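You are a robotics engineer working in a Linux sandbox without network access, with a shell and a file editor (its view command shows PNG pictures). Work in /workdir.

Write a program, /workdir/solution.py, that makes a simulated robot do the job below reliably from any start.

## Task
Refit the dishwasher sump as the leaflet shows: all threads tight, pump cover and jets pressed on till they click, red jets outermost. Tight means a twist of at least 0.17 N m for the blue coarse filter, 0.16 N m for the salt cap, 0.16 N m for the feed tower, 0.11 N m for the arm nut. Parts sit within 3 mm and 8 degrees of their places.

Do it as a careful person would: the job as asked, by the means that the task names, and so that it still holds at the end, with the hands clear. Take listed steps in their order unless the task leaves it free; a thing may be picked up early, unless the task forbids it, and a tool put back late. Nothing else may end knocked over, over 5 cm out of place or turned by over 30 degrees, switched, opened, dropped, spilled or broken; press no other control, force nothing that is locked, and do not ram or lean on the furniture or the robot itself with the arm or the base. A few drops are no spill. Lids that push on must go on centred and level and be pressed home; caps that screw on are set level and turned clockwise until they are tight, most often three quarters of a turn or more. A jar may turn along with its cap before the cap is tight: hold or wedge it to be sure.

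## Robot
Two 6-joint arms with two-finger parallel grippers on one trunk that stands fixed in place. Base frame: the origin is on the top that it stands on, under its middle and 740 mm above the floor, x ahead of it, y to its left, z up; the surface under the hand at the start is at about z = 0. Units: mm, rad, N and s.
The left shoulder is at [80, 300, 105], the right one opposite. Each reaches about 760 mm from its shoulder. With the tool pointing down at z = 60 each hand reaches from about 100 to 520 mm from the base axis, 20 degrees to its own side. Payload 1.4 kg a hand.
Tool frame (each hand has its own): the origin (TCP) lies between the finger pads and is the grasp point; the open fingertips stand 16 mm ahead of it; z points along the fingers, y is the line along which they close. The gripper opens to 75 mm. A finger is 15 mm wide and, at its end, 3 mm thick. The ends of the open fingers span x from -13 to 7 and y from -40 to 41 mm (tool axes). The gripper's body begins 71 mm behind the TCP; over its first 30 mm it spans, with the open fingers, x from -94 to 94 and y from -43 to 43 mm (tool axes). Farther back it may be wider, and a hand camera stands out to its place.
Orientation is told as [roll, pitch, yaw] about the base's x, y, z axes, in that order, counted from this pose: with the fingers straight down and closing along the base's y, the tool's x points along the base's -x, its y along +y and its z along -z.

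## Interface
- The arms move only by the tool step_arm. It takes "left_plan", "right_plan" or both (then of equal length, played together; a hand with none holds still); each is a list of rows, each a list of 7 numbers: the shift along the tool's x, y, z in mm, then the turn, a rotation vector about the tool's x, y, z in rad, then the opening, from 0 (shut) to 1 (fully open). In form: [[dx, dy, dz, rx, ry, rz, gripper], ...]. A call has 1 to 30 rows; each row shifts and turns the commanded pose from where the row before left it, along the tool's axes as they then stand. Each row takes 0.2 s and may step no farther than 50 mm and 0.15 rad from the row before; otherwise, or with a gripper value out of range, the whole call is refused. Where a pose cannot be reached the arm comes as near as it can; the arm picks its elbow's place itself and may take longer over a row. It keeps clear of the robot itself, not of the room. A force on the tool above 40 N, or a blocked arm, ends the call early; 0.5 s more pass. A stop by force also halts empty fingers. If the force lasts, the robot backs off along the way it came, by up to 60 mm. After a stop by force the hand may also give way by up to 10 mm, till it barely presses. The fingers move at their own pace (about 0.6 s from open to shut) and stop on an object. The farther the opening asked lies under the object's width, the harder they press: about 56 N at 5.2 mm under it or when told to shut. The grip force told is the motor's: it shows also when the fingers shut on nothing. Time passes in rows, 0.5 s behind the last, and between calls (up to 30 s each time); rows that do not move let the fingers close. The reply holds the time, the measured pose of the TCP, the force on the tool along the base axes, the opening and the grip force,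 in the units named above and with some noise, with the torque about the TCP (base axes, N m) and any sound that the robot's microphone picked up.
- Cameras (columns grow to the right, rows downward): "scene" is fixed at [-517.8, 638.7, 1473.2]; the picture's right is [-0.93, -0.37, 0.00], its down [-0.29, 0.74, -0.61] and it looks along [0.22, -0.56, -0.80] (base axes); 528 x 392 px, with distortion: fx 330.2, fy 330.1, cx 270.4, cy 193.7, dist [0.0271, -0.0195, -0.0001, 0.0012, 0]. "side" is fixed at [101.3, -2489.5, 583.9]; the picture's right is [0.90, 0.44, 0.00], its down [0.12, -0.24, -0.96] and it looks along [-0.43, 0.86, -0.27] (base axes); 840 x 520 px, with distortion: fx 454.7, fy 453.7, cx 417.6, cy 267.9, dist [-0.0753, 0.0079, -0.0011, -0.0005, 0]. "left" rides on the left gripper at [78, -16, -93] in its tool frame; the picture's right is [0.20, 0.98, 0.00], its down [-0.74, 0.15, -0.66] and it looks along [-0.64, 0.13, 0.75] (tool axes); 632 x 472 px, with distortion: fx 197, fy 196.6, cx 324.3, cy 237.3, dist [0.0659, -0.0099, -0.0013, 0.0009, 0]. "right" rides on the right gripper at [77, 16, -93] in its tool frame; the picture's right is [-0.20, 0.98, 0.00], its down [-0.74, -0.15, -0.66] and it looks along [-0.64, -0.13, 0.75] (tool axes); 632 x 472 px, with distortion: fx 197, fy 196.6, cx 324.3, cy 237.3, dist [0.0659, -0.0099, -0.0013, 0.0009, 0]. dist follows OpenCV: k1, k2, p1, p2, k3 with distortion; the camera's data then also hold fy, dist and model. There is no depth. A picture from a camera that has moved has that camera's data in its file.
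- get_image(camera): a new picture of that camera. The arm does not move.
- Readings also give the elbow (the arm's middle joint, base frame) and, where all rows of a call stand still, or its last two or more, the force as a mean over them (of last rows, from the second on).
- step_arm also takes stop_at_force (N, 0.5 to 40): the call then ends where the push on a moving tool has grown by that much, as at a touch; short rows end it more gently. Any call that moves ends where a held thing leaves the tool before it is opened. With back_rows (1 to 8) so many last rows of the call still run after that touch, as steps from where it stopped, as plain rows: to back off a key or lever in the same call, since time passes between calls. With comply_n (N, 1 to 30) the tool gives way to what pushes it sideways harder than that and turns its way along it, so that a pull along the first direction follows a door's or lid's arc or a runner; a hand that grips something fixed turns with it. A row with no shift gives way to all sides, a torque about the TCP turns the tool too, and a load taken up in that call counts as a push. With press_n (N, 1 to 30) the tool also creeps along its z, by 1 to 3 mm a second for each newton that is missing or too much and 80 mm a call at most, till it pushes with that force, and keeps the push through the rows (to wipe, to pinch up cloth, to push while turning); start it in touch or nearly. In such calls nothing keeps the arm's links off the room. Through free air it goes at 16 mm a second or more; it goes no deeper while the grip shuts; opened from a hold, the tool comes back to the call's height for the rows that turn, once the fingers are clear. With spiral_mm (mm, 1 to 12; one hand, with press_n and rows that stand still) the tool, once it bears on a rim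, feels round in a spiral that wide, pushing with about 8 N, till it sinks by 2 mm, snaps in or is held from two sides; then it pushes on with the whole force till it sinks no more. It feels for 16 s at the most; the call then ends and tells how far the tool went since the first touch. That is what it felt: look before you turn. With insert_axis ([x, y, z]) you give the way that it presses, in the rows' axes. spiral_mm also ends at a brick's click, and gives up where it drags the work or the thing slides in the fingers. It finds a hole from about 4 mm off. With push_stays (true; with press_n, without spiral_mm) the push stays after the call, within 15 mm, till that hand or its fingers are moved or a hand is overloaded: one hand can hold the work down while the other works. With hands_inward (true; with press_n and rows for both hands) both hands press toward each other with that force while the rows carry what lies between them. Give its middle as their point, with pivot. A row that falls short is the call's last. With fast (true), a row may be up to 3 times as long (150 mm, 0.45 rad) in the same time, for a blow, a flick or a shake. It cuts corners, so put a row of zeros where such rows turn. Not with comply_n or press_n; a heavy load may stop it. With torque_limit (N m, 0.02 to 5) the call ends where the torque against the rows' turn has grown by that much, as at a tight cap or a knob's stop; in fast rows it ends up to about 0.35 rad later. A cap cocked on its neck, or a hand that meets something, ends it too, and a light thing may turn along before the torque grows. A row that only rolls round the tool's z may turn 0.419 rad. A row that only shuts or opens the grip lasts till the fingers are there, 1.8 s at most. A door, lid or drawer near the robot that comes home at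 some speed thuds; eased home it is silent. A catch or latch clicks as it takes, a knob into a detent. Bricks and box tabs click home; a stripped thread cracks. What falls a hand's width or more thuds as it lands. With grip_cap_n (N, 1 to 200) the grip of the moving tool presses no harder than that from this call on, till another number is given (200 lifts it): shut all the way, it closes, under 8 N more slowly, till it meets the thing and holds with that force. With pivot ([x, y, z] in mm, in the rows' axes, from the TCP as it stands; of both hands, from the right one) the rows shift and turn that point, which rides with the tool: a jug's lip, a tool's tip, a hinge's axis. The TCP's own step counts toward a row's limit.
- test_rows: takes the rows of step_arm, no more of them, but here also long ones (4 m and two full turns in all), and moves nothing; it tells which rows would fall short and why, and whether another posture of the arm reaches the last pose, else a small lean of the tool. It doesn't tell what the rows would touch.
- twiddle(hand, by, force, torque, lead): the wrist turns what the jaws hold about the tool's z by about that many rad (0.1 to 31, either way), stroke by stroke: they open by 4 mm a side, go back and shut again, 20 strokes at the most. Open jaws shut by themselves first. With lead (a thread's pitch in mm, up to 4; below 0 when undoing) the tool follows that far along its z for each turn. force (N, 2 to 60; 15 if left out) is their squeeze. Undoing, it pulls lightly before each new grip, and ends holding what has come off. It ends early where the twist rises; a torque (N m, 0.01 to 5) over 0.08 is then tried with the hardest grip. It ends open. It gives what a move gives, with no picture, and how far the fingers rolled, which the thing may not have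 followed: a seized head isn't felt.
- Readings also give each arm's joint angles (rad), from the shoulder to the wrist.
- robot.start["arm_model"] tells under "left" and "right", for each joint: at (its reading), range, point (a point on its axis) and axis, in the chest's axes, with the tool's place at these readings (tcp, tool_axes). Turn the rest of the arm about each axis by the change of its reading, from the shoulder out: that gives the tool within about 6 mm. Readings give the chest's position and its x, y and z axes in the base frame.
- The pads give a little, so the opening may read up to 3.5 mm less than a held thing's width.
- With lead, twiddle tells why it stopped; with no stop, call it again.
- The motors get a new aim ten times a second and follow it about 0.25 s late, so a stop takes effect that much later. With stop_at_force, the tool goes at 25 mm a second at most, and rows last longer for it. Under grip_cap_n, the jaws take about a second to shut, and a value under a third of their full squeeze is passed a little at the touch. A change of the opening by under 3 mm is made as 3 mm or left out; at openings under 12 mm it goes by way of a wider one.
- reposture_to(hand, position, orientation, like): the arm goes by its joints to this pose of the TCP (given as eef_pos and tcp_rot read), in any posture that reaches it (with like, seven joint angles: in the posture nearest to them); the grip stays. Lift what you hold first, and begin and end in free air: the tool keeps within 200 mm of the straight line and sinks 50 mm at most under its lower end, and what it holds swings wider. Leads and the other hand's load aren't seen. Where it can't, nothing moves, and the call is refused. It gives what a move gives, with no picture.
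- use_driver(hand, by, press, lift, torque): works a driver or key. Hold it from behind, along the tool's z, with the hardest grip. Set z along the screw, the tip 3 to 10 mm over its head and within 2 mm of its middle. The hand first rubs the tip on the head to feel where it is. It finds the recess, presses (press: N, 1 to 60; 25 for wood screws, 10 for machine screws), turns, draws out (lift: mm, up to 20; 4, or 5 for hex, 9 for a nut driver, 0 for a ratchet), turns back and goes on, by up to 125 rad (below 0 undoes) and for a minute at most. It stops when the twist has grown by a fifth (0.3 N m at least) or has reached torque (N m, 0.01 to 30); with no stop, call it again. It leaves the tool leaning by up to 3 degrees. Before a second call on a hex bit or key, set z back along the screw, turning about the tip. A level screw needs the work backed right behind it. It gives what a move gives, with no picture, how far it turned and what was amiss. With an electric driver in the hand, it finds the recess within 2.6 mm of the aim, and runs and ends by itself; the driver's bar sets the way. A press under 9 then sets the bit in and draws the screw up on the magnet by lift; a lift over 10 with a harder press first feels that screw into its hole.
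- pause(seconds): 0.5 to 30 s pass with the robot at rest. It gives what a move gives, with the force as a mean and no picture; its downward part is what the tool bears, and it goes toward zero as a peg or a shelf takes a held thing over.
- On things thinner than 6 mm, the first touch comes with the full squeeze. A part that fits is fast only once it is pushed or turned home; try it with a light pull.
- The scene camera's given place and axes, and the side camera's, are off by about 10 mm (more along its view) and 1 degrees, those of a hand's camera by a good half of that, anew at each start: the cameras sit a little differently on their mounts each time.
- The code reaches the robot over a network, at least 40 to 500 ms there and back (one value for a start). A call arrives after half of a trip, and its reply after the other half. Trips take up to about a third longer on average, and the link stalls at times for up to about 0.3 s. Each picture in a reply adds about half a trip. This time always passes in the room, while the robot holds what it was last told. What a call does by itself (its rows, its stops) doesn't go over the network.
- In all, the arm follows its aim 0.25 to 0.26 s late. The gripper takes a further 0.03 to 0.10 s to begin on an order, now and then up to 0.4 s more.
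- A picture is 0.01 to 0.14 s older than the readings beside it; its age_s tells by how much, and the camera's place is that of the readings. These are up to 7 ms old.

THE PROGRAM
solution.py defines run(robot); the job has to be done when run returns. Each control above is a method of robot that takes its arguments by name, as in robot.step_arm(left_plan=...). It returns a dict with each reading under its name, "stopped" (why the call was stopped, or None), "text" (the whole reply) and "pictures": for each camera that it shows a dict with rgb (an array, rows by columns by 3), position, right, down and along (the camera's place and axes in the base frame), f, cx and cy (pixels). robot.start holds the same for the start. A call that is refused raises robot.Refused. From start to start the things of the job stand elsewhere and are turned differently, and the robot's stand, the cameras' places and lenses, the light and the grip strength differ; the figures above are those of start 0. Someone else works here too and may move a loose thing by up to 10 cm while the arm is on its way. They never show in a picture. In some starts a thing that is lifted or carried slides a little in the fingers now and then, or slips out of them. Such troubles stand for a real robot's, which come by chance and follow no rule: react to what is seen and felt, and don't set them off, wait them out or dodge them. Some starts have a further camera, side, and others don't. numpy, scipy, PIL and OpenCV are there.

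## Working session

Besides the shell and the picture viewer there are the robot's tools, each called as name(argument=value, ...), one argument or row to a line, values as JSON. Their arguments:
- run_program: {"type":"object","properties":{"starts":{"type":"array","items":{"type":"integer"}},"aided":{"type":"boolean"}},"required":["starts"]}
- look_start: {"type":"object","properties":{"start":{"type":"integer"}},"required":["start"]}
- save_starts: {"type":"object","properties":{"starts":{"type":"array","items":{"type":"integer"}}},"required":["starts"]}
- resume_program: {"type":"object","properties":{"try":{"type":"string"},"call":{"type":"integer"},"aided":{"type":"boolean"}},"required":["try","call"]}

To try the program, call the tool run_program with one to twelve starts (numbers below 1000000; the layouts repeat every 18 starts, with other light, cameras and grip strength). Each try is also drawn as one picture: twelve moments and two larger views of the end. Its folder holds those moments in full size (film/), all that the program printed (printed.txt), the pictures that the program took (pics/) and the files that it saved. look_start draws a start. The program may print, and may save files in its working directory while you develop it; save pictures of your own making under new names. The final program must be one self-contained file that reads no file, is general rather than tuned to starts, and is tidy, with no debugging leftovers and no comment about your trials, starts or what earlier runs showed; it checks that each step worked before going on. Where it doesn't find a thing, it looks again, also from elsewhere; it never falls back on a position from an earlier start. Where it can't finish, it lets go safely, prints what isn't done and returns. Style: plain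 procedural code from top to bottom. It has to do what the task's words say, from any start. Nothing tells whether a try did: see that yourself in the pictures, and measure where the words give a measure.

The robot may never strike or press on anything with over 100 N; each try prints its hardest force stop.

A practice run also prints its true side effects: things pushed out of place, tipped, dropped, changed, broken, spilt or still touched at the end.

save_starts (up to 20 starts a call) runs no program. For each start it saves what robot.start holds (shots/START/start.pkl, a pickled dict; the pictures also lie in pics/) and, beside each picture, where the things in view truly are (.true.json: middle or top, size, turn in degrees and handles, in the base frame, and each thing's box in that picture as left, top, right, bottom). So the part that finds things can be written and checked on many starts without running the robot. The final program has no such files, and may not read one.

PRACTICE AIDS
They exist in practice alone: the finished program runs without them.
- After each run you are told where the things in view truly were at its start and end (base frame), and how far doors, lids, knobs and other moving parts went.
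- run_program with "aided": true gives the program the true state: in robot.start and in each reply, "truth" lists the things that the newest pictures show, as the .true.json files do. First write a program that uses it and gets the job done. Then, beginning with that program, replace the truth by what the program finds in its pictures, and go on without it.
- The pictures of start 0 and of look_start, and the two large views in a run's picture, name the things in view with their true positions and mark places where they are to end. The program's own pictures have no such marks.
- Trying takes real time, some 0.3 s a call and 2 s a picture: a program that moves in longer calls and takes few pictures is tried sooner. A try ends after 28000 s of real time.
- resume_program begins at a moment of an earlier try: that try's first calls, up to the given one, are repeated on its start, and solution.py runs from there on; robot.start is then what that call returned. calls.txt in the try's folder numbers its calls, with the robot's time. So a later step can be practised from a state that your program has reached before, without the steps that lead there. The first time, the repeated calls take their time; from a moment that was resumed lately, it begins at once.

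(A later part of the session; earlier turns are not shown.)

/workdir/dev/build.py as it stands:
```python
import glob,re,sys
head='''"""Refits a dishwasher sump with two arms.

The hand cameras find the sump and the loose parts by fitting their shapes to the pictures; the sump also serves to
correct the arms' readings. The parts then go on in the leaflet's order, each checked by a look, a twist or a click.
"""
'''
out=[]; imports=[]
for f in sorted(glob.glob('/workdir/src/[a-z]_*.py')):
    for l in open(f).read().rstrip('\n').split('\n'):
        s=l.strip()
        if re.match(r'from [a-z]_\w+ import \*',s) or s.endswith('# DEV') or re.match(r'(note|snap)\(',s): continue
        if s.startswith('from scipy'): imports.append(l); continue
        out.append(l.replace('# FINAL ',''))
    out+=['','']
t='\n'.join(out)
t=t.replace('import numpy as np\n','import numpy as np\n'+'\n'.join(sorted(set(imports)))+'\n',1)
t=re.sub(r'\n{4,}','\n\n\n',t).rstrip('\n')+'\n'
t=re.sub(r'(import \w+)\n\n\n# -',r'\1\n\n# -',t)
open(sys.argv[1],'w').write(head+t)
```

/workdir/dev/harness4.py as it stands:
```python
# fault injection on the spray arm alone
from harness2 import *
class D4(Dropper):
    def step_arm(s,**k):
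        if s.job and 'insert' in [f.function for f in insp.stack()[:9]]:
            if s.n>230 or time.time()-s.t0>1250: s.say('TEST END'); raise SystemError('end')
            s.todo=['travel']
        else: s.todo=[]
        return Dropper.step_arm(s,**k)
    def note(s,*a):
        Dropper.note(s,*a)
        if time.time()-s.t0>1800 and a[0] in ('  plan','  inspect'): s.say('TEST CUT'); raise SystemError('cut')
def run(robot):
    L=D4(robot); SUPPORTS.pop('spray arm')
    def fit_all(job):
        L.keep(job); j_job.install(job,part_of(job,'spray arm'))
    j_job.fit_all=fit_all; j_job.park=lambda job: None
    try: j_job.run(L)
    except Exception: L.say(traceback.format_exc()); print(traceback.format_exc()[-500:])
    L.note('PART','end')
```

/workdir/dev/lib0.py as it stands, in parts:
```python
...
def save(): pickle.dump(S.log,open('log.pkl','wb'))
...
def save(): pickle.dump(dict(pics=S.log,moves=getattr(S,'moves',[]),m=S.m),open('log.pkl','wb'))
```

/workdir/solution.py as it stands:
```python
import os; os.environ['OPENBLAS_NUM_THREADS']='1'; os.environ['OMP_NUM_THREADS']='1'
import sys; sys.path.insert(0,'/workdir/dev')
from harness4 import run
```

```bash
cd /workdir; python dev/build.py solution.py; python dev/lint.py solution.py; python -c "import solution"; cp solution.py tmp/solution_031.py; rm -rf tmp/src_ctx12a; cp -r src tmp/src_ctx12a; grep -n "DEV\|note(\|snap(\|truth\|open(" solution.py
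```

```text
unused top: ['run']
unused fields: set()
long lines: [] lines 2178
```

run_program(
  starts=[3000,3001,3002,3003,3004,3005,3006,3007,3008,3009,3010,3011],
  aided=false,
)

```text
start 3000: the program ran to its end; ended at 1253 s after 717 calls; force stops 0; side effects: none; picture: runs/031_start3000/film.png
truly, at the start (base frame, mm): pump impeller middle [177.0, 23.0, 14.0], turned 60.0 degrees; flat sieve middle [433.0, 395.0, 19.0], turned -90.0 degrees; fine filter middle [358.0, 622.0, 23.0], turned 174.0 degrees; salt strainer middle [343.0, -55.0, 24.0], turned -90.0 degrees; yellow bearing ring middle [253.0, 395.0, 26.0], turned -90.0 degrees; spray arm middle [246.0, 160.0, 24.0], turned -90.0 degrees; pump cover middle [218.0, -155.0, 28.0], turned 154.0 degrees; blue coarse filter middle [301.0, 487.0, 37.0], turned 17.0 degrees; salt cap middle [509.0, -234.0, 25.0], turned -136.0 degrees; feed tower middle [333.0, 415.0, 63.0], turned -90.0 degrees; arm nut middle [170.0, 335.0, 10.0], turned -109.0 degrees; red jet middle [451.0, -48.0, 20.0], turned -102.0 degrees; green jet middle [343.0, -143.0, 20.0], turned 85.0 degrees; green jet middle [413.0, -86.0, 20.0], turned 169.0 degrees; red jet middle [313.0, -218.0, 20.0], turned 42.0 degrees; red tea towel middle [366.0, -431.0, 25.0], its own corners [[510.0, -447.0, 1.0], [363.0, -367.0, 3.0], [269.0, -510.0, 1.0], [381.0, -502.0, 1.0]], 21% lying open
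truly, at the end (base frame, mm): pump impeller middle [348.0, 108.0, 49.0], turned 91.0 degrees; flat sieve middle [381.0, 242.0, 43.0], turned -113.0 degrees; fine filter middle [382.0, 242.0, 56.0], turned -78.0 degrees; salt strainer middle [435.0, 60.0, 48.0], turned -70.0 degrees; yellow bearing ring middle [422.0, 160.0, 102.0], turned -156.0 degrees; spray arm middle [422.0, 160.0, 119.0], turned -87.0 degrees; pump cover middle [348.0, 108.0, 52.0], turned -179.0 degrees; blue coarse filter middle [382.0, 242.0, 63.0], turned 22.0 degrees; salt cap middle [436.0, 60.0, 51.0], turned -28.0 degrees; feed tower middle [422.0, 160.0, 87.0], turned -79.0 degrees; arm nut middle [422.0, 160.0, 135.0], turned -114.0 degrees; red jet middle [430.0, 35.0, 131.0], turned -85.0 degrees; green jet middle [418.0, 228.0, 131.0], turned 137.0 degrees; green jet middle [426.0, 92.0, 131.0], turned -173.0 degrees; red jet middle [414.0, 284.0, 131.0], turned 106.0 degrees; red tea towel middle [366.0, -431.0, 25.0], its own corners [[510.0, -447.0, 1.0], [363.0, -367.0, 3.0], [269.0, -510.0, 1.0], [381.0, -502.0, 1.0]], 21% lying open
The sump is refitted. Twists in N m: salt cap 0.67, coarse filter 0.78, feed tower 0.48, arm nut 0.49

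start 3001: the program ran to its end; ended at 1311 s after 738 calls; force stops 0; side effects: none; picture: runs/031_start3001/film.png
truly, at the start (base frame, mm): pump impeller middle [150.0, -410.0, 19.0], turned -102.0 degrees; flat sieve middle [383.0, 195.0, 19.0], turned -90.0 degrees; fine filter middle [417.0, 393.0, 27.0], turned 26.0 degrees; salt strainer middle [286.0, -232.0, 24.0], turned 6.0 degrees; spray arm middle [196.0, -40.0, 24.0], turned -90.0 degrees; pump cover middle [117.0, -167.0, 17.0], turned -149.0 degrees; blue coarse filter middle [356.0, 295.0, 37.0], turned 12.0 degrees; salt cap middle [295.0, -331.0, 27.0], turned 38.0 degrees; feed tower middle [265.0, 385.0, 27.0], turned 92.0 degrees; red jet middle [398.0, -230.0, 20.0], turned -90.0 degrees; green jet middle [349.0, -261.0, 20.0], turned 103.0 degrees; green jet middle [443.0, -287.0, 20.0], turned -179.0 degrees; red jet middle [425.0, -443.0, 20.0], turned -33.0 degrees; sump leaflet middle [570.0, -100.0, 133.0], turned -90.0 degrees; dishwasher sump middle [350.0, -40.0, 32.0], turned -90.0 degrees; beige work board middle [308.0, -40.0, 11.0], turned -90.0 degrees
truly, at the end (base frame, mm): pump impeller middle [298.0, -91.0, 49.0], turned 36.0 degrees; flat sieve middle [333.0, 42.0, 43.0], turned -108.0 degrees; fine filter middle [333.0, 42.0, 56.0], turned -42.0 degrees; salt strainer middle [386.0, -140.0, 48.0], turned 25.0 degrees; yellow bearing ring middle [373.0, -40.0, 102.0], turned -121.0 degrees; spray arm middle [373.0, -40.0, 119.0], turned -90.0 degrees; pump cover middle [298.0, -91.0, 52.0], turned -135.0 degrees; blue coarse filter middle [333.0, 43.0, 63.0], turned 21.0 degrees; salt cap middle [386.0, -140.0, 51.0], turned 131.0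 degrees; feed tower middle [373.0, -40.0, 87.0], turned -153.0 degrees; arm nut middle [373.0, -40.0, 135.0], turned 92.0 degrees; red tea towel middle [316.0, -631.0, 25.0], its own corners [[460.0, -647.0, 1.0], [313.0, -567.0, 3.0], [219.0, -710.0, 1.0], [331.0, -702.0, 1.0]], 21% lying open
The sump is refitted. Twists in N m: salt cap 0.40, coarse filter 0.97, feed tower 0.77, arm nut 0.69

start 3002: the program ran to its end; ended at 1440 s after 786 calls; force stops 0; side effects: none; picture: runs/031_start3002/film.png
truly, at the start (base frame, mm): pump impeller middle [177.0, 9.0, 14.0], turned -162.0 degrees; flat sieve middle [433.0, 345.0, 19.0], turned -90.0 degrees; fine filter middle [494.0, 446.0, 32.0], turned -20.0 degrees; salt strainer middle [479.0, -79.0, 24.0], turned -64.0 degrees; yellow bearing ring middle [253.0, 345.0, 26.0], turned -90.0 degrees; spray arm middle [246.0, 110.0, 24.0], turned -90.0 degrees; pump cover middle [162.0, -203.0, 17.0], turned -126.0 degrees; blue coarse filter middle [393.0, 569.0, 22.0], turned 17.0 degrees; salt cap middle [424.0, -206.0, 27.0], turned -127.0 degrees; feed tower middle [295.0, 435.0, 28.0], turned -9.0 degrees; arm nut middle [198.0, 356.0, 15.0], turned -89.0 degrees; red jet middle [412.0, -86.0, 20.0], turned 149.0 degrees; green jet middle [396.0, -297.0, 20.0], turned 12.0 degrees; green jet middle [532.0, -308.0, 9.0], turned 65.0 degrees; red tea towel middle [366.0, -481.0, 25.0], its own corners [[510.0, -497.0, 1.0], [363.0, -417.0, 3.0], [269.0, -560.0, 1.0], [381.0, -552.0, 1.0]], 21% lying open; tidy rail middle [256.0, 430.0, -231.0], turned -90.0 degrees
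truly, at the end (base frame, mm): pump impeller middle [349.0, 58.0, 49.0], turned -135.0 degrees; flat sieve middle [383.0, 192.0, 43.0], turned -109.0 degrees; fine filter middle [383.0, 192.0, 56.0], turned -60.0 degrees; salt strainer middle [436.0, 10.0, 48.0], turned -48.0 degrees; spray arm middle [423.0, 110.0, 119.0], turned -91.0 degrees; pump cover middle [349.0, 59.0, 52.0], turned -81.0 degrees; blue coarse filter middle [383.0, 192.0, 63.0], turned 1.0 degrees; salt cap middle [436.0, 10.0, 51.0], turned -42.0 degrees; feed tower middle [423.0, 110.0, 87.0], turned 175.0 degrees; arm nut middle [423.0, 110.0, 135.0], turned 162.0 degrees; red tea towel middle [366.0, -481.0, 25.0], its own corners [[510.0, -497.0, 1.0], [363.0, -417.0, 3.0], [269.0, -560.0, 1.0], [381.0, -552.0, 1.0]], 21% lying open; tidy rail middle [256.0, 430.0, -231.0], turned -90.0 degrees
green jet: it does not sit on its seat
Stopped: the green jet was not found
Not done: green jet, red jet, red jet

start 3003: the program ran to its end; ended at 1524 s after 783 calls; force stops 0; side effects: none; picture: runs/031_start3003/film.png
truly, at the start (base frame, mm): pump impeller middle [176.0, 99.0, 14.0], turned -16.0 degrees; flat sieve middle [433.0, 345.0, 19.0], turned -90.0 degrees; fine filter middle [440.0, 488.0, 32.0], turned -130.0 degrees; salt strainer middle [350.0, -93.0, 24.0], turned 100.0 degrees; yellow bearing ring middle [253.0, 345.0, 26.0], turned -90.0 degrees; spray arm middle [246.0, 110.0, 24.0], turned -90.0 degrees; pump cover middle [168.0, -132.0, 17.0], turned -127.0 degrees; blue coarse filter middle [345.0, 581.0, 23.0], turned -12.0 degrees; salt cap middle [409.0, -175.0, 27.0], turned -165.0 degrees; feed tower middle [320.0, 457.0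, 28.0], turned -91.0 degrees; arm nut middle [194.0, 382.0, 10.0], turned 144.0 degrees; red jet middle [404.0, -102.0, 20.0], turned -89.0 degrees; green jet middle [400.0, -254.0, 20.0], turned 177.0 degrees; red jet middle [515.0, -117.0, 8.0], turned 92.0 degrees; red tea towel middle [366.0, -481.0, 25.0], its own corners [[510.0, -497.0, 1.0], [363.0, -417.0, 3.0], [269.0, -560.0, 1.0], [381.0, -552.0, 1.0]], 21% lying open; outlet tee middle [346.0, -336.0, -231.0], turned -90.0 degrees
truly, at the end (base frame, mm): pump impeller middle [348.0, 58.0, 49.0], turned -7.0 degrees; flat sieve middle [383.0, 192.0, 43.0], turned -112.0 degrees; fine filter middle [383.0, 192.0, 56.0], turned 175.0 degrees; salt strainer middle [435.0, 10.0, 48.0], turned 134.0 degrees; yellow bearing ring middle [422.0, 110.0, 102.0], turned -162.0 degrees; spray arm middle [422.0, 110.0, 119.0], turned -89.0 degrees; pump cover middle [348.0, 58.0, 52.0], turned -109.0 degrees; blue coarse filter middle [382.0, 192.0, 63.0], turned -40.0 degrees; salt cap middle [436.0, 10.0, 51.0], turned -85.0 degrees; feed tower middle [422.0, 110.0, 87.0], turned -155.0 degrees; arm nut middle [422.0, 110.0, 135.0], turned -176.0 degrees; red jet middle [424.0, -15.0, 131.0], turned -71.0 degrees; green jet middle [423.0, 42.0, 131.0], turned -146.0 degrees; green jet middle [421.0, 178.0, 131.0], turned -171.0 degrees; red jet middle [421.0, 235.0, 131.0], turned 71.0 degrees; red tea towel middle [366.0, -481.0, 25.0], its own corners [[510.0, -497.0, 1.0], [363.0, -417.0, 3.0], [269.0, -560.0, 1.0], [381.0, -552.0, 1.0]], 21% lying open
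The sump is refitted. Twists in N m: salt cap 0.79, coarse filter 0.52, feed tower 0.56, arm nut 0.61

start 3004: the program ran to its end; ended at 1348 s after 764 calls; force stops 0; side effects: none; picture: runs/031_start3004/film.png
truly, at the start (base frame, mm): pump impeller middle [203.0, -3.0, 21.0], turned 178.0 degrees; flat sieve middle [433.0, 495.0, 19.0], turned -90.0 degrees; fine filter middle [521.0, 641.0, 27.0], turned -149.0 degrees; salt strainer middle [450.0, 64.0, 24.0], turned 55.0 degrees; yellow bearing ring middle [253.0, 495.0, 26.0], turned -90.0 degrees; spray arm middle [217.0, 317.0, 24.0], turned -89.0 degrees; pump cover middle [194.0, -74.0, 23.0], turned -68.0 degrees; blue coarse filter middle [403.0, 705.0, 22.0], turned 36.0 degrees; salt cap middle [344.0, -11.0, 27.0], turned -4.0 degrees; feed tower middle [331.0, 593.0, 28.0], turned 106.0 degrees; arm nut middle [176.0, 508.0, 10.0], turned -97.0 degrees; red jet middle [521.0, 49.0, 8.0], turned 88.0 degrees; green jet middle [482.0, 2.0, 20.0], turned 141.0 degrees; green jet middle [407.0, -168.0, 9.0], turned -139.0 degrees; red jet middle [416.0, -101.0, 20.0], turned -25.0 degrees; dishwasher sump middle [400.0, 260.0, 32.0], turned -90.0 degrees
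truly, at the end (base frame, mm): pump impeller middle [348.0, 208.0, 49.0], turned -118.0 degrees; flat sieve middle [382.0, 342.0, 43.0], turned -108.0 degrees; fine filter middle [381.0, 342.0, 56.0], turned -171.0 degrees; salt strainer middle [435.0, 160.0, 48.0], turned 61.0 degrees; yellow bearing ring middle [422.0, 260.0, 102.0], turned -148.0 degrees; spray arm middle [422.0, 260.0, 119.0], turned -95.0 degrees; pump cover middle [348.0, 208.0, 52.0], turned -5.0 degrees; blue coarse filter middle [382.0, 342.0, 63.0], turned 52.0 degrees; salt cap middle [436.0, 160.0, 51.0], turned 89.0 degrees; feed tower middle [422.0, 260.0, 87.0], turned -118.0 degrees; arm nut middle [422.0, 260.0, 135.0], turned -111.0 degrees; red jet middle [433.0, 384.0, 131.0], turned 32.0 degrees; green jet middle [428.0, 327.0, 131.0], turned -174.0 degrees; green jet middle [416.0, 192.0, 131.0], turned -72.0 degrees; red jet middle [410.0, 135.0, 131.0], turned -11.0 degrees; red tea towel middle [366.0, -331.0, 25.0], its own corners [[510.0, -347.0, 1.0], [363.0, -267.0, 3.0], [269.0, -410.0, 1.0], [381.0, -402.0, 1.0]], 21% lying open
The sump is refitted. Twists in N m: salt cap 0.71, coarse filter 0.69, feed tower 0.75, arm nut 0.36

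start 3005: the program ran to its end; ended at 1213 s after 746 calls; force stops 0; side effects: none; picture: runs/031_start3005/film.png
truly, at the start (base frame, mm): pump impeller middle [252.0, 22.0, 25.0], turned -52.0 degrees; flat sieve middle [433.0, 495.0, 19.0], turned -90.0 degrees; fine filter middle [337.0, 604.0, 32.0], turned -176.0 degrees; salt strainer middle [356.0, 43.0, 24.0], turned -36.0 degrees; spray arm middle [204.0, 225.0, 20.0], turned -95.0 degrees; pump cover middle [188.0, -79.0, 22.0], turned 170.0 degrees; blue coarse filter middle [437.0, 704.0, 22.0], turned -175.0 degrees; salt cap middle [290.0, -105.0, 27.0], turned 119.0 degrees; feed tower middle [364.0, 678.0, 27.0], turned 122.0 degrees; red jet middle [471.0, 71.0, 20.0], turned -96.0 degrees; green jet middle [404.0, -52.0, 20.0], turned -127.0 degrees; green jet middle [515.0, -74.0, 9.0], turned 168.0 degrees; red jet middle [427.0, -155.0, 20.0], turned 38.0 degrees; dishwasher sump middle [400.0, 260.0, 32.0], turned -90.0 degrees; red tea towel middle [366.0, -331.0, 25.0], its own corners [[510.0, -347.0, 1.0], [363.0, -267.0, 3.0], [269.0, -410.0, 1.0], [381.0, -402.0, 1.0]], 21% lying open; beige work board middle [358.0, 260.0, 11.0], turned -90.0 degrees
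truly, at the end (base frame, mm): flat sieve middle [382.0, 341.0, 43.0], turned -120.0 degrees; fine filter middle [382.0, 342.0, 56.0], turned 138.0 degrees; salt strainer middle [435.0, 160.0, 48.0], turned -14.0 degrees; yellow bearing ring middle [422.0, 259.0, 102.0], turned -134.0 degrees; spray arm middle [422.0, 259.0, 119.0], turned -88.0 degrees; pump cover middle [348.0, 208.0, 52.0], turned -124.0 degrees; blue coarse filter middle [382.0, 342.0, 63.0], turned -123.0 degrees; salt cap middle [436.0, 160.0, 51.0], turned -138.0 degrees; feed tower middle [422.0, 260.0, 87.0], turned -131.0 degrees; arm nut middle [422.0, 260.0, 135.0], turned -16.0 degrees; red jet middle [418.0, 384.0, 131.0], turned -70.0 degrees; green jet middle [424.0, 191.0, 131.0], turned -98.0 degrees; green jet middle [420.0, 327.0, 131.0], turned -175.0 degrees; red jet middle [425.0, 134.0, 131.0], turned 58.0 degrees; red tea towel middle [366.0, -331.0, 25.0], its own corners [[510.0, -347.0, 1.0], [363.0, -267.0, 3.0], [269.0, -410.0, 1.0], [381.0, -402.0, 1.0]], 21% lying open; beige work board middle [358.0, 260.0, 11.0], turned -90.0 degrees
flat sieve: it is no longer where it was
The sump is refitted. Twists in N m: salt cap 0.44, coarse filter 0.82, feed tower 0.37, arm nut 0.57

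start 3006: the program ran to its end; ended at 1464 s after 927 calls; force stops 0; side effects: none; picture: runs/031_start3006/film.png
truly, at the start (base frame, mm): pump impeller middle [161.0, -72.0, 14.0], turned -9.0 degrees; flat sieve middle [433.0, 245.0, 19.0], turned -90.0 degrees; fine filter middle [470.0, 400.0, 32.0], turned 94.0 degrees; salt strainer middle [317.0, -173.0, 24.0], turned 37.0 degrees; spray arm middle [246.0, 10.0, 24.0], turned -90.0 degrees; pump cover middle [283.0, -309.0, 28.0], turned 149.0 degrees; blue coarse filter middle [325.0, 415.0, 37.0], turned -168.0 degrees; salt cap middle [392.0, -378.0, 27.0], turned -151.0 degrees; feed tower middle [318.0, 303.0, 28.0], turned 155.0 degrees; arm nut middle [179.0, 157.0, 10.0], turned 12.0 degrees; red jet middle [482.0, -201.0, 20.0], turned -147.0 degrees; green jet middle [449.0, -273.0, 20.0], turned 165.0 degrees; green jet middle [324.0, -235.0, 20.0], turned -23.0 degrees; red jet middle [529.0, -340.0, 9.0], turned -134.0 degrees; dishwasher sump middle [400.0, 10.0, 32.0], turned -90.0 degrees; red tea towel middle [366.0, -581.0, 25.0], its own corners [[510.0, -597.0, 1.0], [363.0, -517.0, 3.0], [269.0, -660.0, 1.0], [381.0, -652.0, 1.0]], 21% lying open
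truly, at the end (base frame, mm): pump impeller middle [349.0, -42.0, 49.0], turned -27.0 degrees; flat sieve middle [383.0, 92.0, 43.0], turned -107.0 degrees; fine filter middle [383.0, 92.0, 56.0], turned 45.0 degrees; salt strainer middle [436.0, -90.0, 48.0], turned 38.0 degrees; yellow bearing ring middle [423.0, 10.0, 102.0], turned -156.0 degrees; spray arm middle [423.0, 10.0, 119.0], turned -89.0 degrees; pump cover middle [349.0, -42.0, 52.0], turned -170.0 degrees; blue coarse filter middle [383.0, 92.0, 63.0], turned -165.0 degrees; salt cap middle [436.0, -90.0, 51.0], turned -45.0 degrees; feed tower middle [423.0, 10.0, 87.0], turned -79.0 degrees; arm nut middle [423.0, 10.0, 135.0], turned 31.0 degrees; red jet middle [424.0, -115.0, 131.0], turned -129.0 degrees; green jet middle [422.0, 78.0, 131.0], turned -162.0 degrees; green jet middle [423.0, -58.0, 131.0], turned 13.0 degrees; red jet middle [421.0, 135.0, 131.0], turned -11.0 degrees; red tea towel middle [366.0, -581.0, 25.0], its own corners [[510.0, -597.0, 1.0], [363.0, -517.0, 3.0], [269.0, -660.0, 1.0], [381.0, -652.0, 1.0]], 21% lying open
flat sieve: it slipped out of the fingers
spray arm: it slipped out of the fingers
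The sump is refitted. Twists in N m: salt cap 0.51, coarse filter 0.82, feed tower 0.92, arm nut 0.52

start 3007: the program ran to its end; ended at 1276 s after 807 calls; force stops 0; side effects: none; picture: runs/031_start3007/film.png
truly, at the start (base frame, mm): pump impeller middle [201.0, -411.0, 20.0], turned 35.0 degrees; flat sieve middle [433.0, 195.0, 19.0], turned -90.0 degrees; fine filter middle [475.0, 325.0, 32.0], turned -108.0 degrees; salt strainer middle [343.0, -255.0, 24.0], turned -90.0 degrees; spray arm middle [148.0, -7.0, 13.0], turned -76.0 degrees; pump cover middle [222.0, -213.0, 28.0], turned -46.0 degrees; blue coarse filter middle [322.0, 345.0, 37.0], turned 117.0 degrees; salt cap middle [455.0, -359.0, 27.0], turned -46.0 degrees; feed tower middle [335.0, 194.0, 28.0], turned -105.0 degrees; red jet middle [386.0, -218.0, 20.0], turned 171.0 degrees; green jet middle [491.0, -470.0, 9.0], turned -136.0 degrees; green jet middle [434.0, -440.0, 20.0], turned 76.0 degrees; red jet middle [382.0, -426.0, 20.0], turned -26.0 degrees; dishwasher sump middle [400.0, -40.0, 32.0], turned -90.0 degrees; beige work board middle [358.0, -40.0, 11.0], turned -90.0 degrees; sump leaflet middle [633.0, -40.0, 133.0], turned -90.0 degrees
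truly, at the end (base frame, mm): pump impeller middle [348.0, -92.0, 49.0], turned 155.0 degrees; flat sieve middle [382.0, 41.0, 43.0], turned -126.0 degrees; fine filter middle [382.0, 42.0, 56.0], turned -146.0 degrees; salt strainer middle [436.0, -140.0, 48.0], turned -77.0 degrees; yellow bearing ring middle [422.0, -41.0, 102.0], turned -133.0 degrees; spray arm middle [422.0, -41.0, 119.0], turned -90.0 degrees; pump cover middle [348.0, -92.0, 52.0], turned -26.0 degrees; blue coarse filter middle [382.0, 42.0, 63.0], turned 128.0 degrees; salt cap middle [436.0, -140.0, 51.0], turned 52.0 degrees; feed tower middle [422.0, -40.0, 87.0], turned 132.0 degrees; arm nut middle [422.0, -40.0, 135.0], turned -38.0 degrees; red tea towel middle [366.0, -631.0, 25.0], its own corners [[510.0, -647.0, 1.0], [363.0, -567.0, 3.0], [269.0, -710.0, 1.0], [381.0, -702.0, 1.0]], 21% lying open
The sump is refitted. Twists in N m: salt cap 0.74, coarse filter 0.54, feed tower 0.86, arm nut 0.37

start 3008: the program ran to its end; ended at 1292 s after 733 calls; force stops 0; side effects: none; picture: runs/031_start3008/film.png
truly, at the start (base frame, mm): pump impeller middle [172.0, 42.0, 14.0], turned -60.0 degrees; flat sieve middle [457.0, 384.0, 19.0], turned -167.0 degrees; fine filter middle [409.0, 556.0, 32.0], turned 12.0 degrees; salt strainer middle [301.0, -32.0, 24.0], turned -158.0 degrees; yellow bearing ring middle [253.0, 395.0, 26.0], turned -90.0 degrees; spray arm middle [246.0, 160.0, 24.0], turned -90.0 degrees; pump cover middle [194.0, -142.0, 23.0], turned -112.0 degrees; blue coarse filter middle [323.0, 541.0, 37.0], turned -46.0 degrees; salt cap middle [442.0, -273.0, 22.0], turned -70.0 degrees; feed tower middle [356.0, 422.0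, 28.0], turned -21.0 degrees; arm nut middle [181.0, 375.0, 10.0], turned -178.0 degrees; green jet middle [461.0, -196.0, 20.0], turned 93.0 degrees; red jet middle [497.0, -106.0, 20.0], turned 113.0 degrees; red tea towel middle [366.0, -431.0, 25.0], its own corners [[510.0, -447.0, 1.0], [363.0, -367.0, 3.0], [269.0, -510.0, 1.0], [381.0, -502.0, 1.0]], 21% lying open; tidy rail middle [256.0, 480.0, -231.0], turned -90.0 degrees; outlet tee middle [346.0, -286.0, -231.0], turned -90.0 degrees
truly, at the end (base frame, mm): pump impeller middle [348.0, 108.0, 49.0], turned -38.0 degrees; flat sieve middle [382.0, 241.0, 43.0], turned -179.0 degrees; fine filter middle [382.0, 242.0, 56.0], turned -31.0 degrees; salt strainer middle [435.0, 60.0, 48.0], turned -134.0 degrees; yellow bearing ring middle [422.0, 160.0, 102.0], turned -148.0 degrees; spray arm middle [422.0, 160.0, 119.0], turned -87.0 degrees; pump cover middle [348.0, 108.0, 52.0], turned -78.0 degrees; blue coarse filter middle [382.0, 242.0, 63.0], turned -46.0 degrees; salt cap middle [436.0, 60.0, 51.0], turned 75.0 degrees; feed tower middle [422.0, 160.0, 87.0], turned -145.0 degrees; arm nut middle [422.0, 160.0, 135.0], turned 131.0 degrees; red jet middle [428.0, 35.0, 131.0], turned 122.0 degrees; green jet middle [426.0, 92.0, 131.0], turned -49.0 degrees; green jet middle [419.0, 228.0, 131.0], turned 144.0 degrees; red jet middle [416.0, 285.0, 131.0], turned 136.0 degrees; red tea towel middle [366.0, -431.0, 25.0], its own corners [[510.0, -447.0, 1.0], [363.0, -367.0, 3.0], [269.0, -510.0, 1.0], [381.0, -502.0, 1.0]], 21% lying open
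The sump is refitted. Twists in N m: salt cap 0.67, coarse filter 0.45, feed tower 1.07, arm nut 0.47

start 3009: the program ran to its end; ended at 857 s after 501 calls; force stops 0; side effects: none; picture: runs/031_start3009/film.png
truly, at the start (base frame, mm): pump impeller middle [242.0, -329.0, 25.0], turned 81.0 degrees; flat sieve middle [457.0, 352.0, 19.0], turned 98.0 degrees; fine filter middle [355.0, 427.0, 32.0], turned -156.0 degrees; salt strainer middle [362.0, -157.0, 24.0], turned -11.0 degrees; spray arm middle [186.0, 78.0, 13.0], turned -92.0 degrees; pump cover middle [188.0, -228.0, 22.0], turned 21.0 degrees; blue coarse filter middle [488.0, 473.0, 37.0], turned -164.0 degrees; salt cap middle [479.0, -262.0, 27.0], turned -28.0 degrees; feed tower middle [347.0, 349.0, 28.0], turned -45.0 degrees; arm nut middle [280.0, 345.0, 21.0], turned 127.0 degrees; red jet middle [415.0, -136.0, 20.0], turned -15.0 degrees; green jet middle [419.0, -218.0, 20.0], turned -80.0 degrees; green jet middle [306.0, -320.0, 20.0], turned -106.0 degrees; red jet middle [412.0, -368.0, 9.0], turned -54.0 degrees; dishwasher sump middle [400.0, 60.0, 32.0], turned -90.0 degrees; red tea towel middle [366.0, -531.0, 25.0], its own corners [[510.0, -547.0, 1.0], [363.0, -467.0, 3.0], [269.0, -610.0, 1.0], [381.0, -602.0, 1.0]], 21% lying open
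truly, at the end (base frame, mm): pump impeller middle [343.0, -47.0, 49.0], turned 153.0 degrees; flat sieve middle [413.0, 72.0, 43.0], turned 57.0 degrees; fine filter middle [413.0, 72.0, 56.0], turned 151.0 degrees; salt strainer middle [414.0, -118.0, 48.0], turned -7.0 degrees; yellow bearing ring middle [253.0, 295.0, 26.0], turned -90.0 degrees; spray arm middle [186.0, 78.0, 13.0], turned -92.0 degrees; pump cover middle [343.0, -47.0, 52.0], turned 176.0 degrees; blue coarse filter middle [413.0, 73.0, 63.0], turned -163.0 degrees; salt cap middle [414.0, -117.0, 51.0], turned 52.0 degrees; feed tower middle [429.0, -17.0, 95.0], turned 102.0 degrees; arm nut middle [274.0, 398.0, 21.0], turned 132.0 degrees; green jet middle [306.0, -320.0, 20.0], turned -107.0 degrees; red jet middle [412.0, -368.0, 9.0], turned -54.0 degrees; red tea towel middle [366.0, -531.0, 25.0], its own corners [[510.0, -547.0, 1.0], [363.0, -467.0, 3.0], [269.0, -610.0, 1.0], [381.0, -602.0, 1.0]], 21% lying open
feed tower: it is no longer where it was
Stopped: the feed tower was not found
Not done: feed tower, bearing ring, spray arm, arm nut, green jet, green jet, red jet, red jet

start 3010: the program ran to its end; ended at 1636 s after 820 calls; force stops 0; side effects: none; picture: runs/031_start3010/film.png
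truly, at the start (base frame, mm): pump impeller middle [238.0, -107.0, 25.0], turned 98.0 degrees; flat sieve middle [433.0, 295.0, 19.0], turned -90.0 degrees; fine filter middle [354.0, 471.0, 32.0], turned -101.0 degrees; salt strainer middle [375.0, -127.0, 24.0], turned -132.0 degrees; yellow bearing ring middle [253.0, 295.0, 26.0], turned -90.0 degrees; spray arm middle [245.0, 97.0, 24.0], turned 88.0 degrees; pump cover middle [227.0, -273.0, 28.0], turned -4.0 degrees; blue coarse filter middle [292.0, 372.0, 37.0], turned -26.0 degrees; salt cap middle [322.0, -280.0, 27.0], turned 163.0 degrees; feed tower middle [464.0, 452.0, 27.0], turned -14.0 degrees; arm nut middle [152.0, 355.0, 10.0], turned 159.0 degrees; red jet middle [530.0, -158.0, 9.0], turned 73.0 degrees; green jet middle [432.0, -329.0, 20.0], turned -133.0 degrees; green jet middle [495.0, -369.0, 8.0], turned 180.0 degrees; red jet middle [482.0, -253.0, 20.0], turned 151.0 degrees; dishwasher sump middle [400.0, 60.0, 32.0], turned -90.0 degrees
truly, at the end (base frame, mm): pump impeller middle [348.0, 8.0, 49.0], turned 101.0 degrees; flat sieve middle [383.0, 142.0, 43.0], turned -111.0 degrees; fine filter middle [383.0, 142.0, 56.0], turned -168.0 degrees; salt strainer middle [435.0, -40.0, 48.0], turned -138.0 degrees; yellow bearing ring middle [422.0, 60.0, 102.0], turned -154.0 degrees; spray arm middle [422.0, 59.0, 119.0], turned 90.0 degrees; pump cover middle [348.0, 8.0, 52.0], turned 64.0 degrees; blue coarse filter middle [382.0, 142.0, 63.0], turned -16.0 degrees; salt cap middle [435.0, -40.0, 51.0], turned -105.0 degrees; feed tower middle [422.0, 60.0, 87.0], turned -87.0 degrees; arm nut middle [422.0, 60.0, 135.0], turned 64.0 degrees; red jet middle [422.0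, 184.0, 131.0], turned 166.0 degrees; green jet middle [422.0, -9.0, 131.0], turned -90.0 degrees; green jet middle [422.0, 127.0, 131.0], turned -169.0 degrees; red jet middle [423.0, -66.0, 131.0], turned 176.0 degrees; red tea towel middle [366.0, -531.0, 25.0], its own corners [[510.0, -547.0, 1.0], [363.0, -467.0, 3.0], [269.0, -610.0, 1.0], [381.0, -602.0, 1.0]], 21% lying open
arm nut: it is no longer where it was
The sump is refitted. Twists in N m: salt cap 0.91, coarse filter 0.49, feed tower 0.56, arm nut 0.47

start 3011: the program ran to its end; ended at 1455 s after 837 calls; force stops 0; side effects: none; picture: runs/031_start3011/film.png
truly, at the start (base frame, mm): flat sieve middle [341.0, 406.0, 19.0], turned -81.0 degrees; fine filter middle [515.0, 441.0, 28.0], turned 2.0 degrees; salt strainer middle [343.0, -55.0, 24.0], turned -90.0 degrees; yellow bearing ring middle [253.0, 395.0, 26.0], turned -90.0 degrees; spray arm middle [219.0, 177.0, 24.0], turned -90.0 degrees; pump cover middle [272.0, -220.0, 28.0], turned 151.0 degrees; blue coarse filter middle [377.0, 517.0, 37.0], turned -167.0 degrees; salt cap middle [426.0, -273.0, 22.0], turned -164.0 degrees; feed tower middle [532.0, 716.0, 17.0], turned 68.0 degrees; arm nut middle [162.0, 392.0, 10.0], turned 143.0 degrees; red jet middle [458.0, -14.0, 20.0], turned -77.0 degrees; red jet middle [392.0, -139.0, 20.0], turned -171.0 degrees; red tea towel middle [366.0, -431.0, 25.0], its own corners [[510.0, -447.0, 1.0], [363.0, -367.0, 3.0], [269.0, -510.0, 1.0], [381.0, -502.0, 1.0]], 21% lying open; tidy rail middle [256.0, 480.0, -231.0], turned -90.0 degrees; outlet tee middle [346.0, -286.0, -231.0], turned -90.0 degrees; beige work board middle [358.0, 160.0,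 11.0], turned -90.0 degrees
truly, at the end (base frame, mm): flat sieve middle [382.0, 241.0, 43.0], turned -97.0 degrees; fine filter middle [382.0, 241.0, 56.0], turned -4.0 degrees; salt strainer middle [435.0, 60.0, 48.0], turned -69.0 degrees; yellow bearing ring middle [422.0, 159.0, 102.0], turned -160.0 degrees; spray arm middle [422.0, 159.0, 119.0], turned -89.0 degrees; pump cover middle [348.0, 108.0, 52.0], turned -166.0 degrees; blue coarse filter middle [382.0, 242.0, 63.0], turned -139.0 degrees; salt cap middle [436.0, 60.0, 51.0], turned -16.0 degrees; feed tower middle [422.0, 160.0, 87.0], turned 116.0 degrees; arm nut middle [422.0, 160.0, 135.0], turned -150.0 degrees; red jet middle [424.0, 34.0, 131.0], turned -149.0 degrees; green jet middle [421.0, 227.0, 131.0], turned -124.0 degrees; green jet middle [423.0, 91.0, 131.0], turned 162.0 degrees; red jet middle [420.0, 284.0, 131.0], turned -111.0 degrees; red tea towel middle [366.0, -431.0, 25.0], its own corners [[510.0, -447.0, 1.0], [363.0, -367.0, 3.0], [269.0, -510.0, 1.0], [381.0, -502.0, 1.0]], 21% lying open; beige work board middle [358.0, 160.0, 11.0], turned -90.0 degrees
feed tower: the hand did not get down to it
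feed tower: the hand did not get down to it
The sump is refitted. Twists in N m: salt cap 0.62, coarse filter 0.58, feed tower 0.73, arm nut 0.61
```

```bash
cd /workdir; for s in 3002 3009; do ls runs/031_start$s runs/031_start$s/film; ls runs/031_start$s/pics | wc -l; done; tail -150 runs/031_start3009/calls.txt | cut -c1-170 | head -5; cat dev/ld.py
```

```text
runs/031_start3002:
calls.txt
film
film.png
pics
printed.txt
solution.py

runs/031_start3002/film:
00_0s.png
01_63s.png
02_116s.png
03_162s.png
04_232s.png
05_326s.png
06_503s.png
07_692s.png
08_860s.png
09_1009s.png
10_1242s.png
11_1440s.png
364
runs/031_start3009:
calls.txt
film
film.png
pics
printed.txt
solution.py

runs/031_start3009/film:
00_0s.png
01_22s.png
02_94s.png
03_119s.png
04_150s.png
05_188s.png
06_261s.png
07_333s.png
08_418s.png
09_532s.png
10_733s.png
11_857s.png
308
352 560.6 s step_arm
353 561.4 s step_arm
354 564.2 s step_arm
355 565.0 s step_arm
356 567.8 s step_arm
from n1 import *
import glob
def run_data(run,call):
    job=pickle.load(open(f'/workdir/runs/{run}/job{call}.pkl','rb')); job.robot=None
    names=sorted([os.path.basename(f)[:-4] for f in glob.glob(f'/workdir/runs/{run}/pics/*.png')],key=lambda n:int(n.split('_')[0])); names=[n for n in names if int(n.split('_')[0])>0]
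    fresh=[new_part(*e) for e in PARTS]
    for p,q in zip(job.parts,fresh):
        for k,v in q.__dict__.items():
            if k in ('shape','tilts','outline','skin','middle','size','shade') or k not in p.__dict__: p.__dict__[k]=v
    def view(k,width=75):
        v,arm=load(names[k-1],job,run,width); locate_view(job,arm,v); return v
    return job,view
```

View /workdir/runs/031_start3009/film.png

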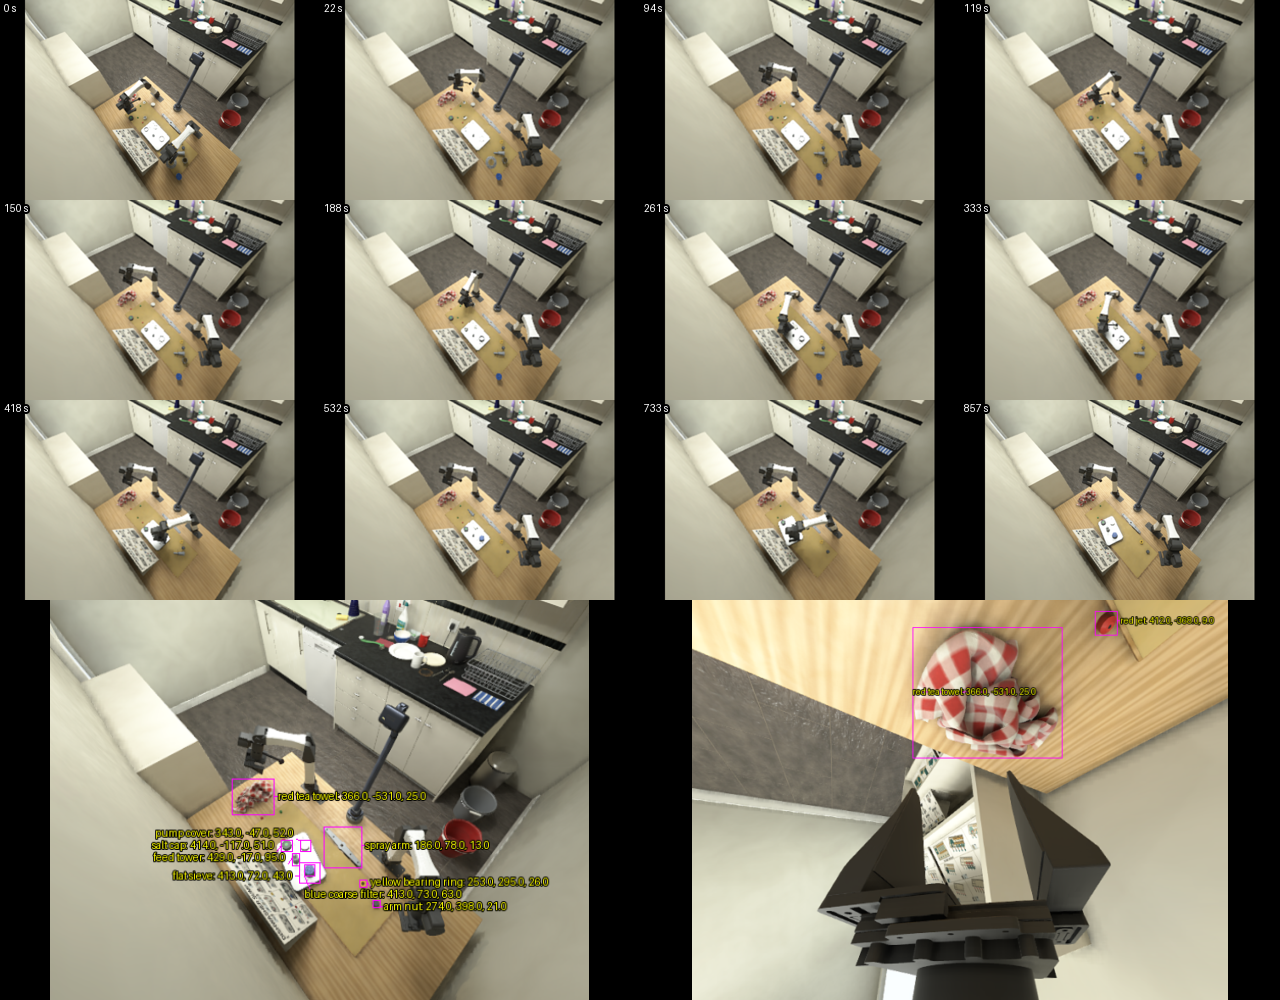

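View /workdir/runs/031_start3002/film.png

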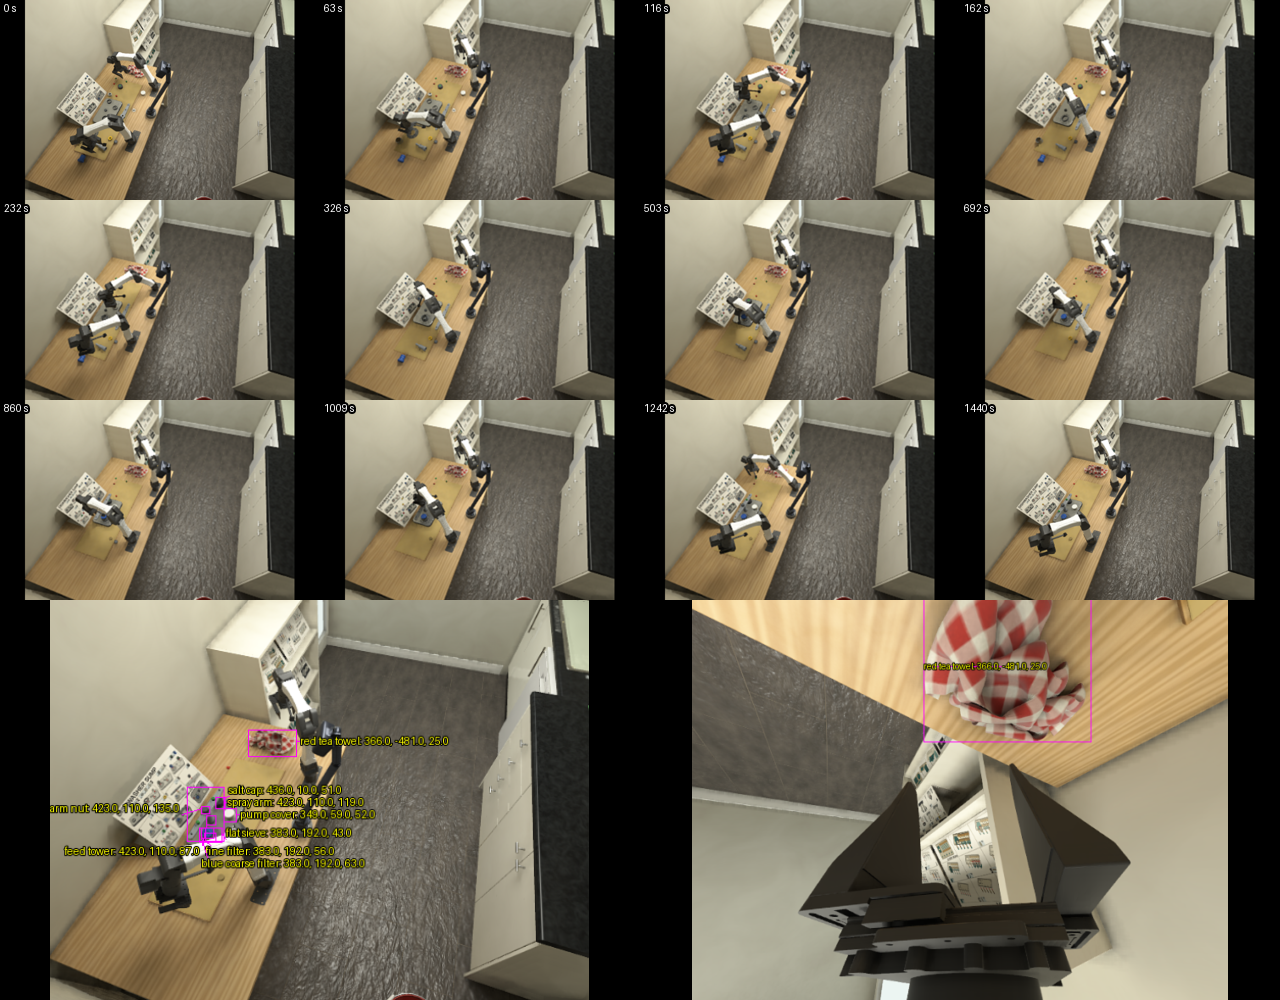

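```bash
cd /workdir; cat > dev/q1.py <<'E'
import sys,glob,os,re,json
from PIL import Image, ImageDraw
run=sys.argv[1]; a,b=int(sys.argv[2]),int(sys.argv[3]); step=int(sys.argv[4]) if len(sys.argv)>4 else 1
names=sorted(glob.glob(f'runs/{run}/pics/*.png'),key=lambda n:int(os.path.basename(n).split('_')[0]))
names=[n for n in names if int(os.path.basename(n).split('_')[0])>0]
calls=[l.split() for l in open(f'runs/{run}/calls.txt') if 'get_image' in l]
print(len(names),len(calls))
sel=list(range(a,min(b,len(names)),step))
W,H=400,299; cols=4
S=Image.new('RGB',(W*cols,H*((len(sel)+cols-1)//cols)))
for j,i in enumerate(sel):
    im=Image.open(names[i]).resize((W,H)); ImageDraw.Draw(im).text((3,3),f'{i} {os.path.basename(names[i])} call {calls[i][0]} t {calls[i][1]}',fill=(255,0,255))
    S.paste(im,(j%cols*W,j//cols*H))
S.save(sys.argv[5] if len(sys.argv)>5 else 'tmp/a.png')
E
grep -n get_image runs/031_start3009/calls.txt | awk '{printf "%d:%s@%s ", NR-1,$1,$2}' | cut -c900-; echo; grep -n get_image runs/031_start3002/calls.txt | awk '{printf "%d:%s@%s ", NR-1,$1,$2}' | cut -c1700-
python dev/q1.py 031_start3009 78 102 1 tmp/a.png; python dev/q1.py 031_start3002 112 136 1 tmp/b.png
```

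```text
6:246@387.0 60:248:248@388.5 61:251:251@391.5 62:253:253@394.8 63:266:266@412.4 64:268:268@417.7 65:289:289@456.8 66:291:291@459.5 67:293:293@461.9 68:295:295@470.8 69:297:297@472.4 70:300:300@474.9 71:302:302@479.8 72:309:309@489.1 73:311:311@491.4 74:313:313@498.9 75:315:315@500.4 76:319:319@503.8 77:321:321@509.8 78:329:329@518.5 79:331:331@521.0 80:334:334@535.6 81:336:336@537.1 82:342:342@542.0 83:345:345@550.5 84:364:364@580.8 85:367:367@589.5 86:370:370@594.9 87:372:372@597.6 88:374:374@600.5 89:376:376@603.2 90:378:378@611.1 91:380:380@613.4 92:382:382@615.6 93:384:384@618.5 94:386:386@621.4 95:388:388@623.0 96:390:390@625.4 97:392:392@627.6 98:394:394@629.7 99:396:396@632.4 100:398:398@635.3 101:400:400@636.9 102:402:402@647.1 103:404:404@650.0 104:406:406@659.3 105:408:408@661.6 106:410:410@667.3 107:412:412@670.1 108:414:414@678.3 109:416:416@681.0 110:418:418@686.6 111:420:420@689.1 112:422:422@691.6 113:424:424@694.5 114:426:426@697.4 115:428:428@699.0 116:430:430@701.4 117:432:432@703.7 118:434:434@705.6 119:436:436@708.3 120:438:438@711.2 121:440:440@712.8 122:442:442@722.2 123:444:444@724.9 124:446:446@730.8 125:448:448@733.4 126:451:451@746.4 127:453:453@748.6 128:456:456@759.7 129:458:458@762.8 130:460:460@770.6 131:462:462@773.2 132:464:464@776.0 133:466:466@779.0 134:468:468@782.0 135:470:470@783.6 136:472:472@785.9 137:474:474@788.2 138:476:476@790.1 139:478:478@792.8 140:480:480@795.6 141:482:482@797.3 142:484:484@807.2 143:486:486@809.9 144:488:488@816.5 145:490:490@819.8 146:492:492@828.2 147:494:494@831.0 148:496:496@839.2 149:498:498@842.1 

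84.3 106:511:511@913.3 107:513:513@918.2 108:535:535@976.1 109:567:567@1051.2 110:595:595@1125.7 111:620:620@1183.4 112:623:623@1190.7 113:625:625@1193.4 114:627:627@1197.7 115:629:629@1199.7 116:632:632@1202.9 117:634:634@1206.9 118:641:641@1217.4 119:644:644@1220.2 120:650:650@1228.4 121:657:657@1236.1 122:659:659@1239.9 123:661:661@1242.7 124:663:663@1251.3 125:665:665@1253.3 126:669:669@1257.4 127:671:671@1261.2 128:678:678@1270.6 129:680:680@1273.2 130:682:682@1278.6 131:684:684@1280.6 132:688:688@1284.7 133:690:690@1290.6 134:695:695@1298.5 135:699:699@1302.7 136:702:702@1313.7 137:704:704@1316.8 138:706:706@1321.0 139:708:708@1324.0 140:710:710@1327.9 141:712:712@1331.0 142:714:714@1335.8 143:716:716@1338.8 144:718:718@1341.7 145:720:720@1345.1 146:722:722@1348.5 147:724:724@1350.5 148:726:726@1353.4 149:728:728@1356.1 150:730:730@1358.4 151:732:732@1361.5 152:734:734@1364.9 153:736:736@1367.0 154:738:738@1370.9 155:740:740@1373.9 156:742:742@1376.7 157:744:744@1380.1 158:746:746@1383.5 159:748:748@1385.6 160:750:750@1388.4 161:752:752@1391.1 162:754:754@1393.5 163:756:756@1396.6 164:758:758@1399.9 165:760:760@1401.9 166:762:762@1405.9 167:764:764@1408.8 168:766:766@1411.6 169:768:768@1415.0 170:770:770@1418.4 171:772:772@1420.5 172:774:774@1423.3 173:776:776@1426.0 174:778:778@1428.4 175:780:780@1431.5 176:782:782@1434.8 177:784:784@1436.7 
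150 150
178 178
```

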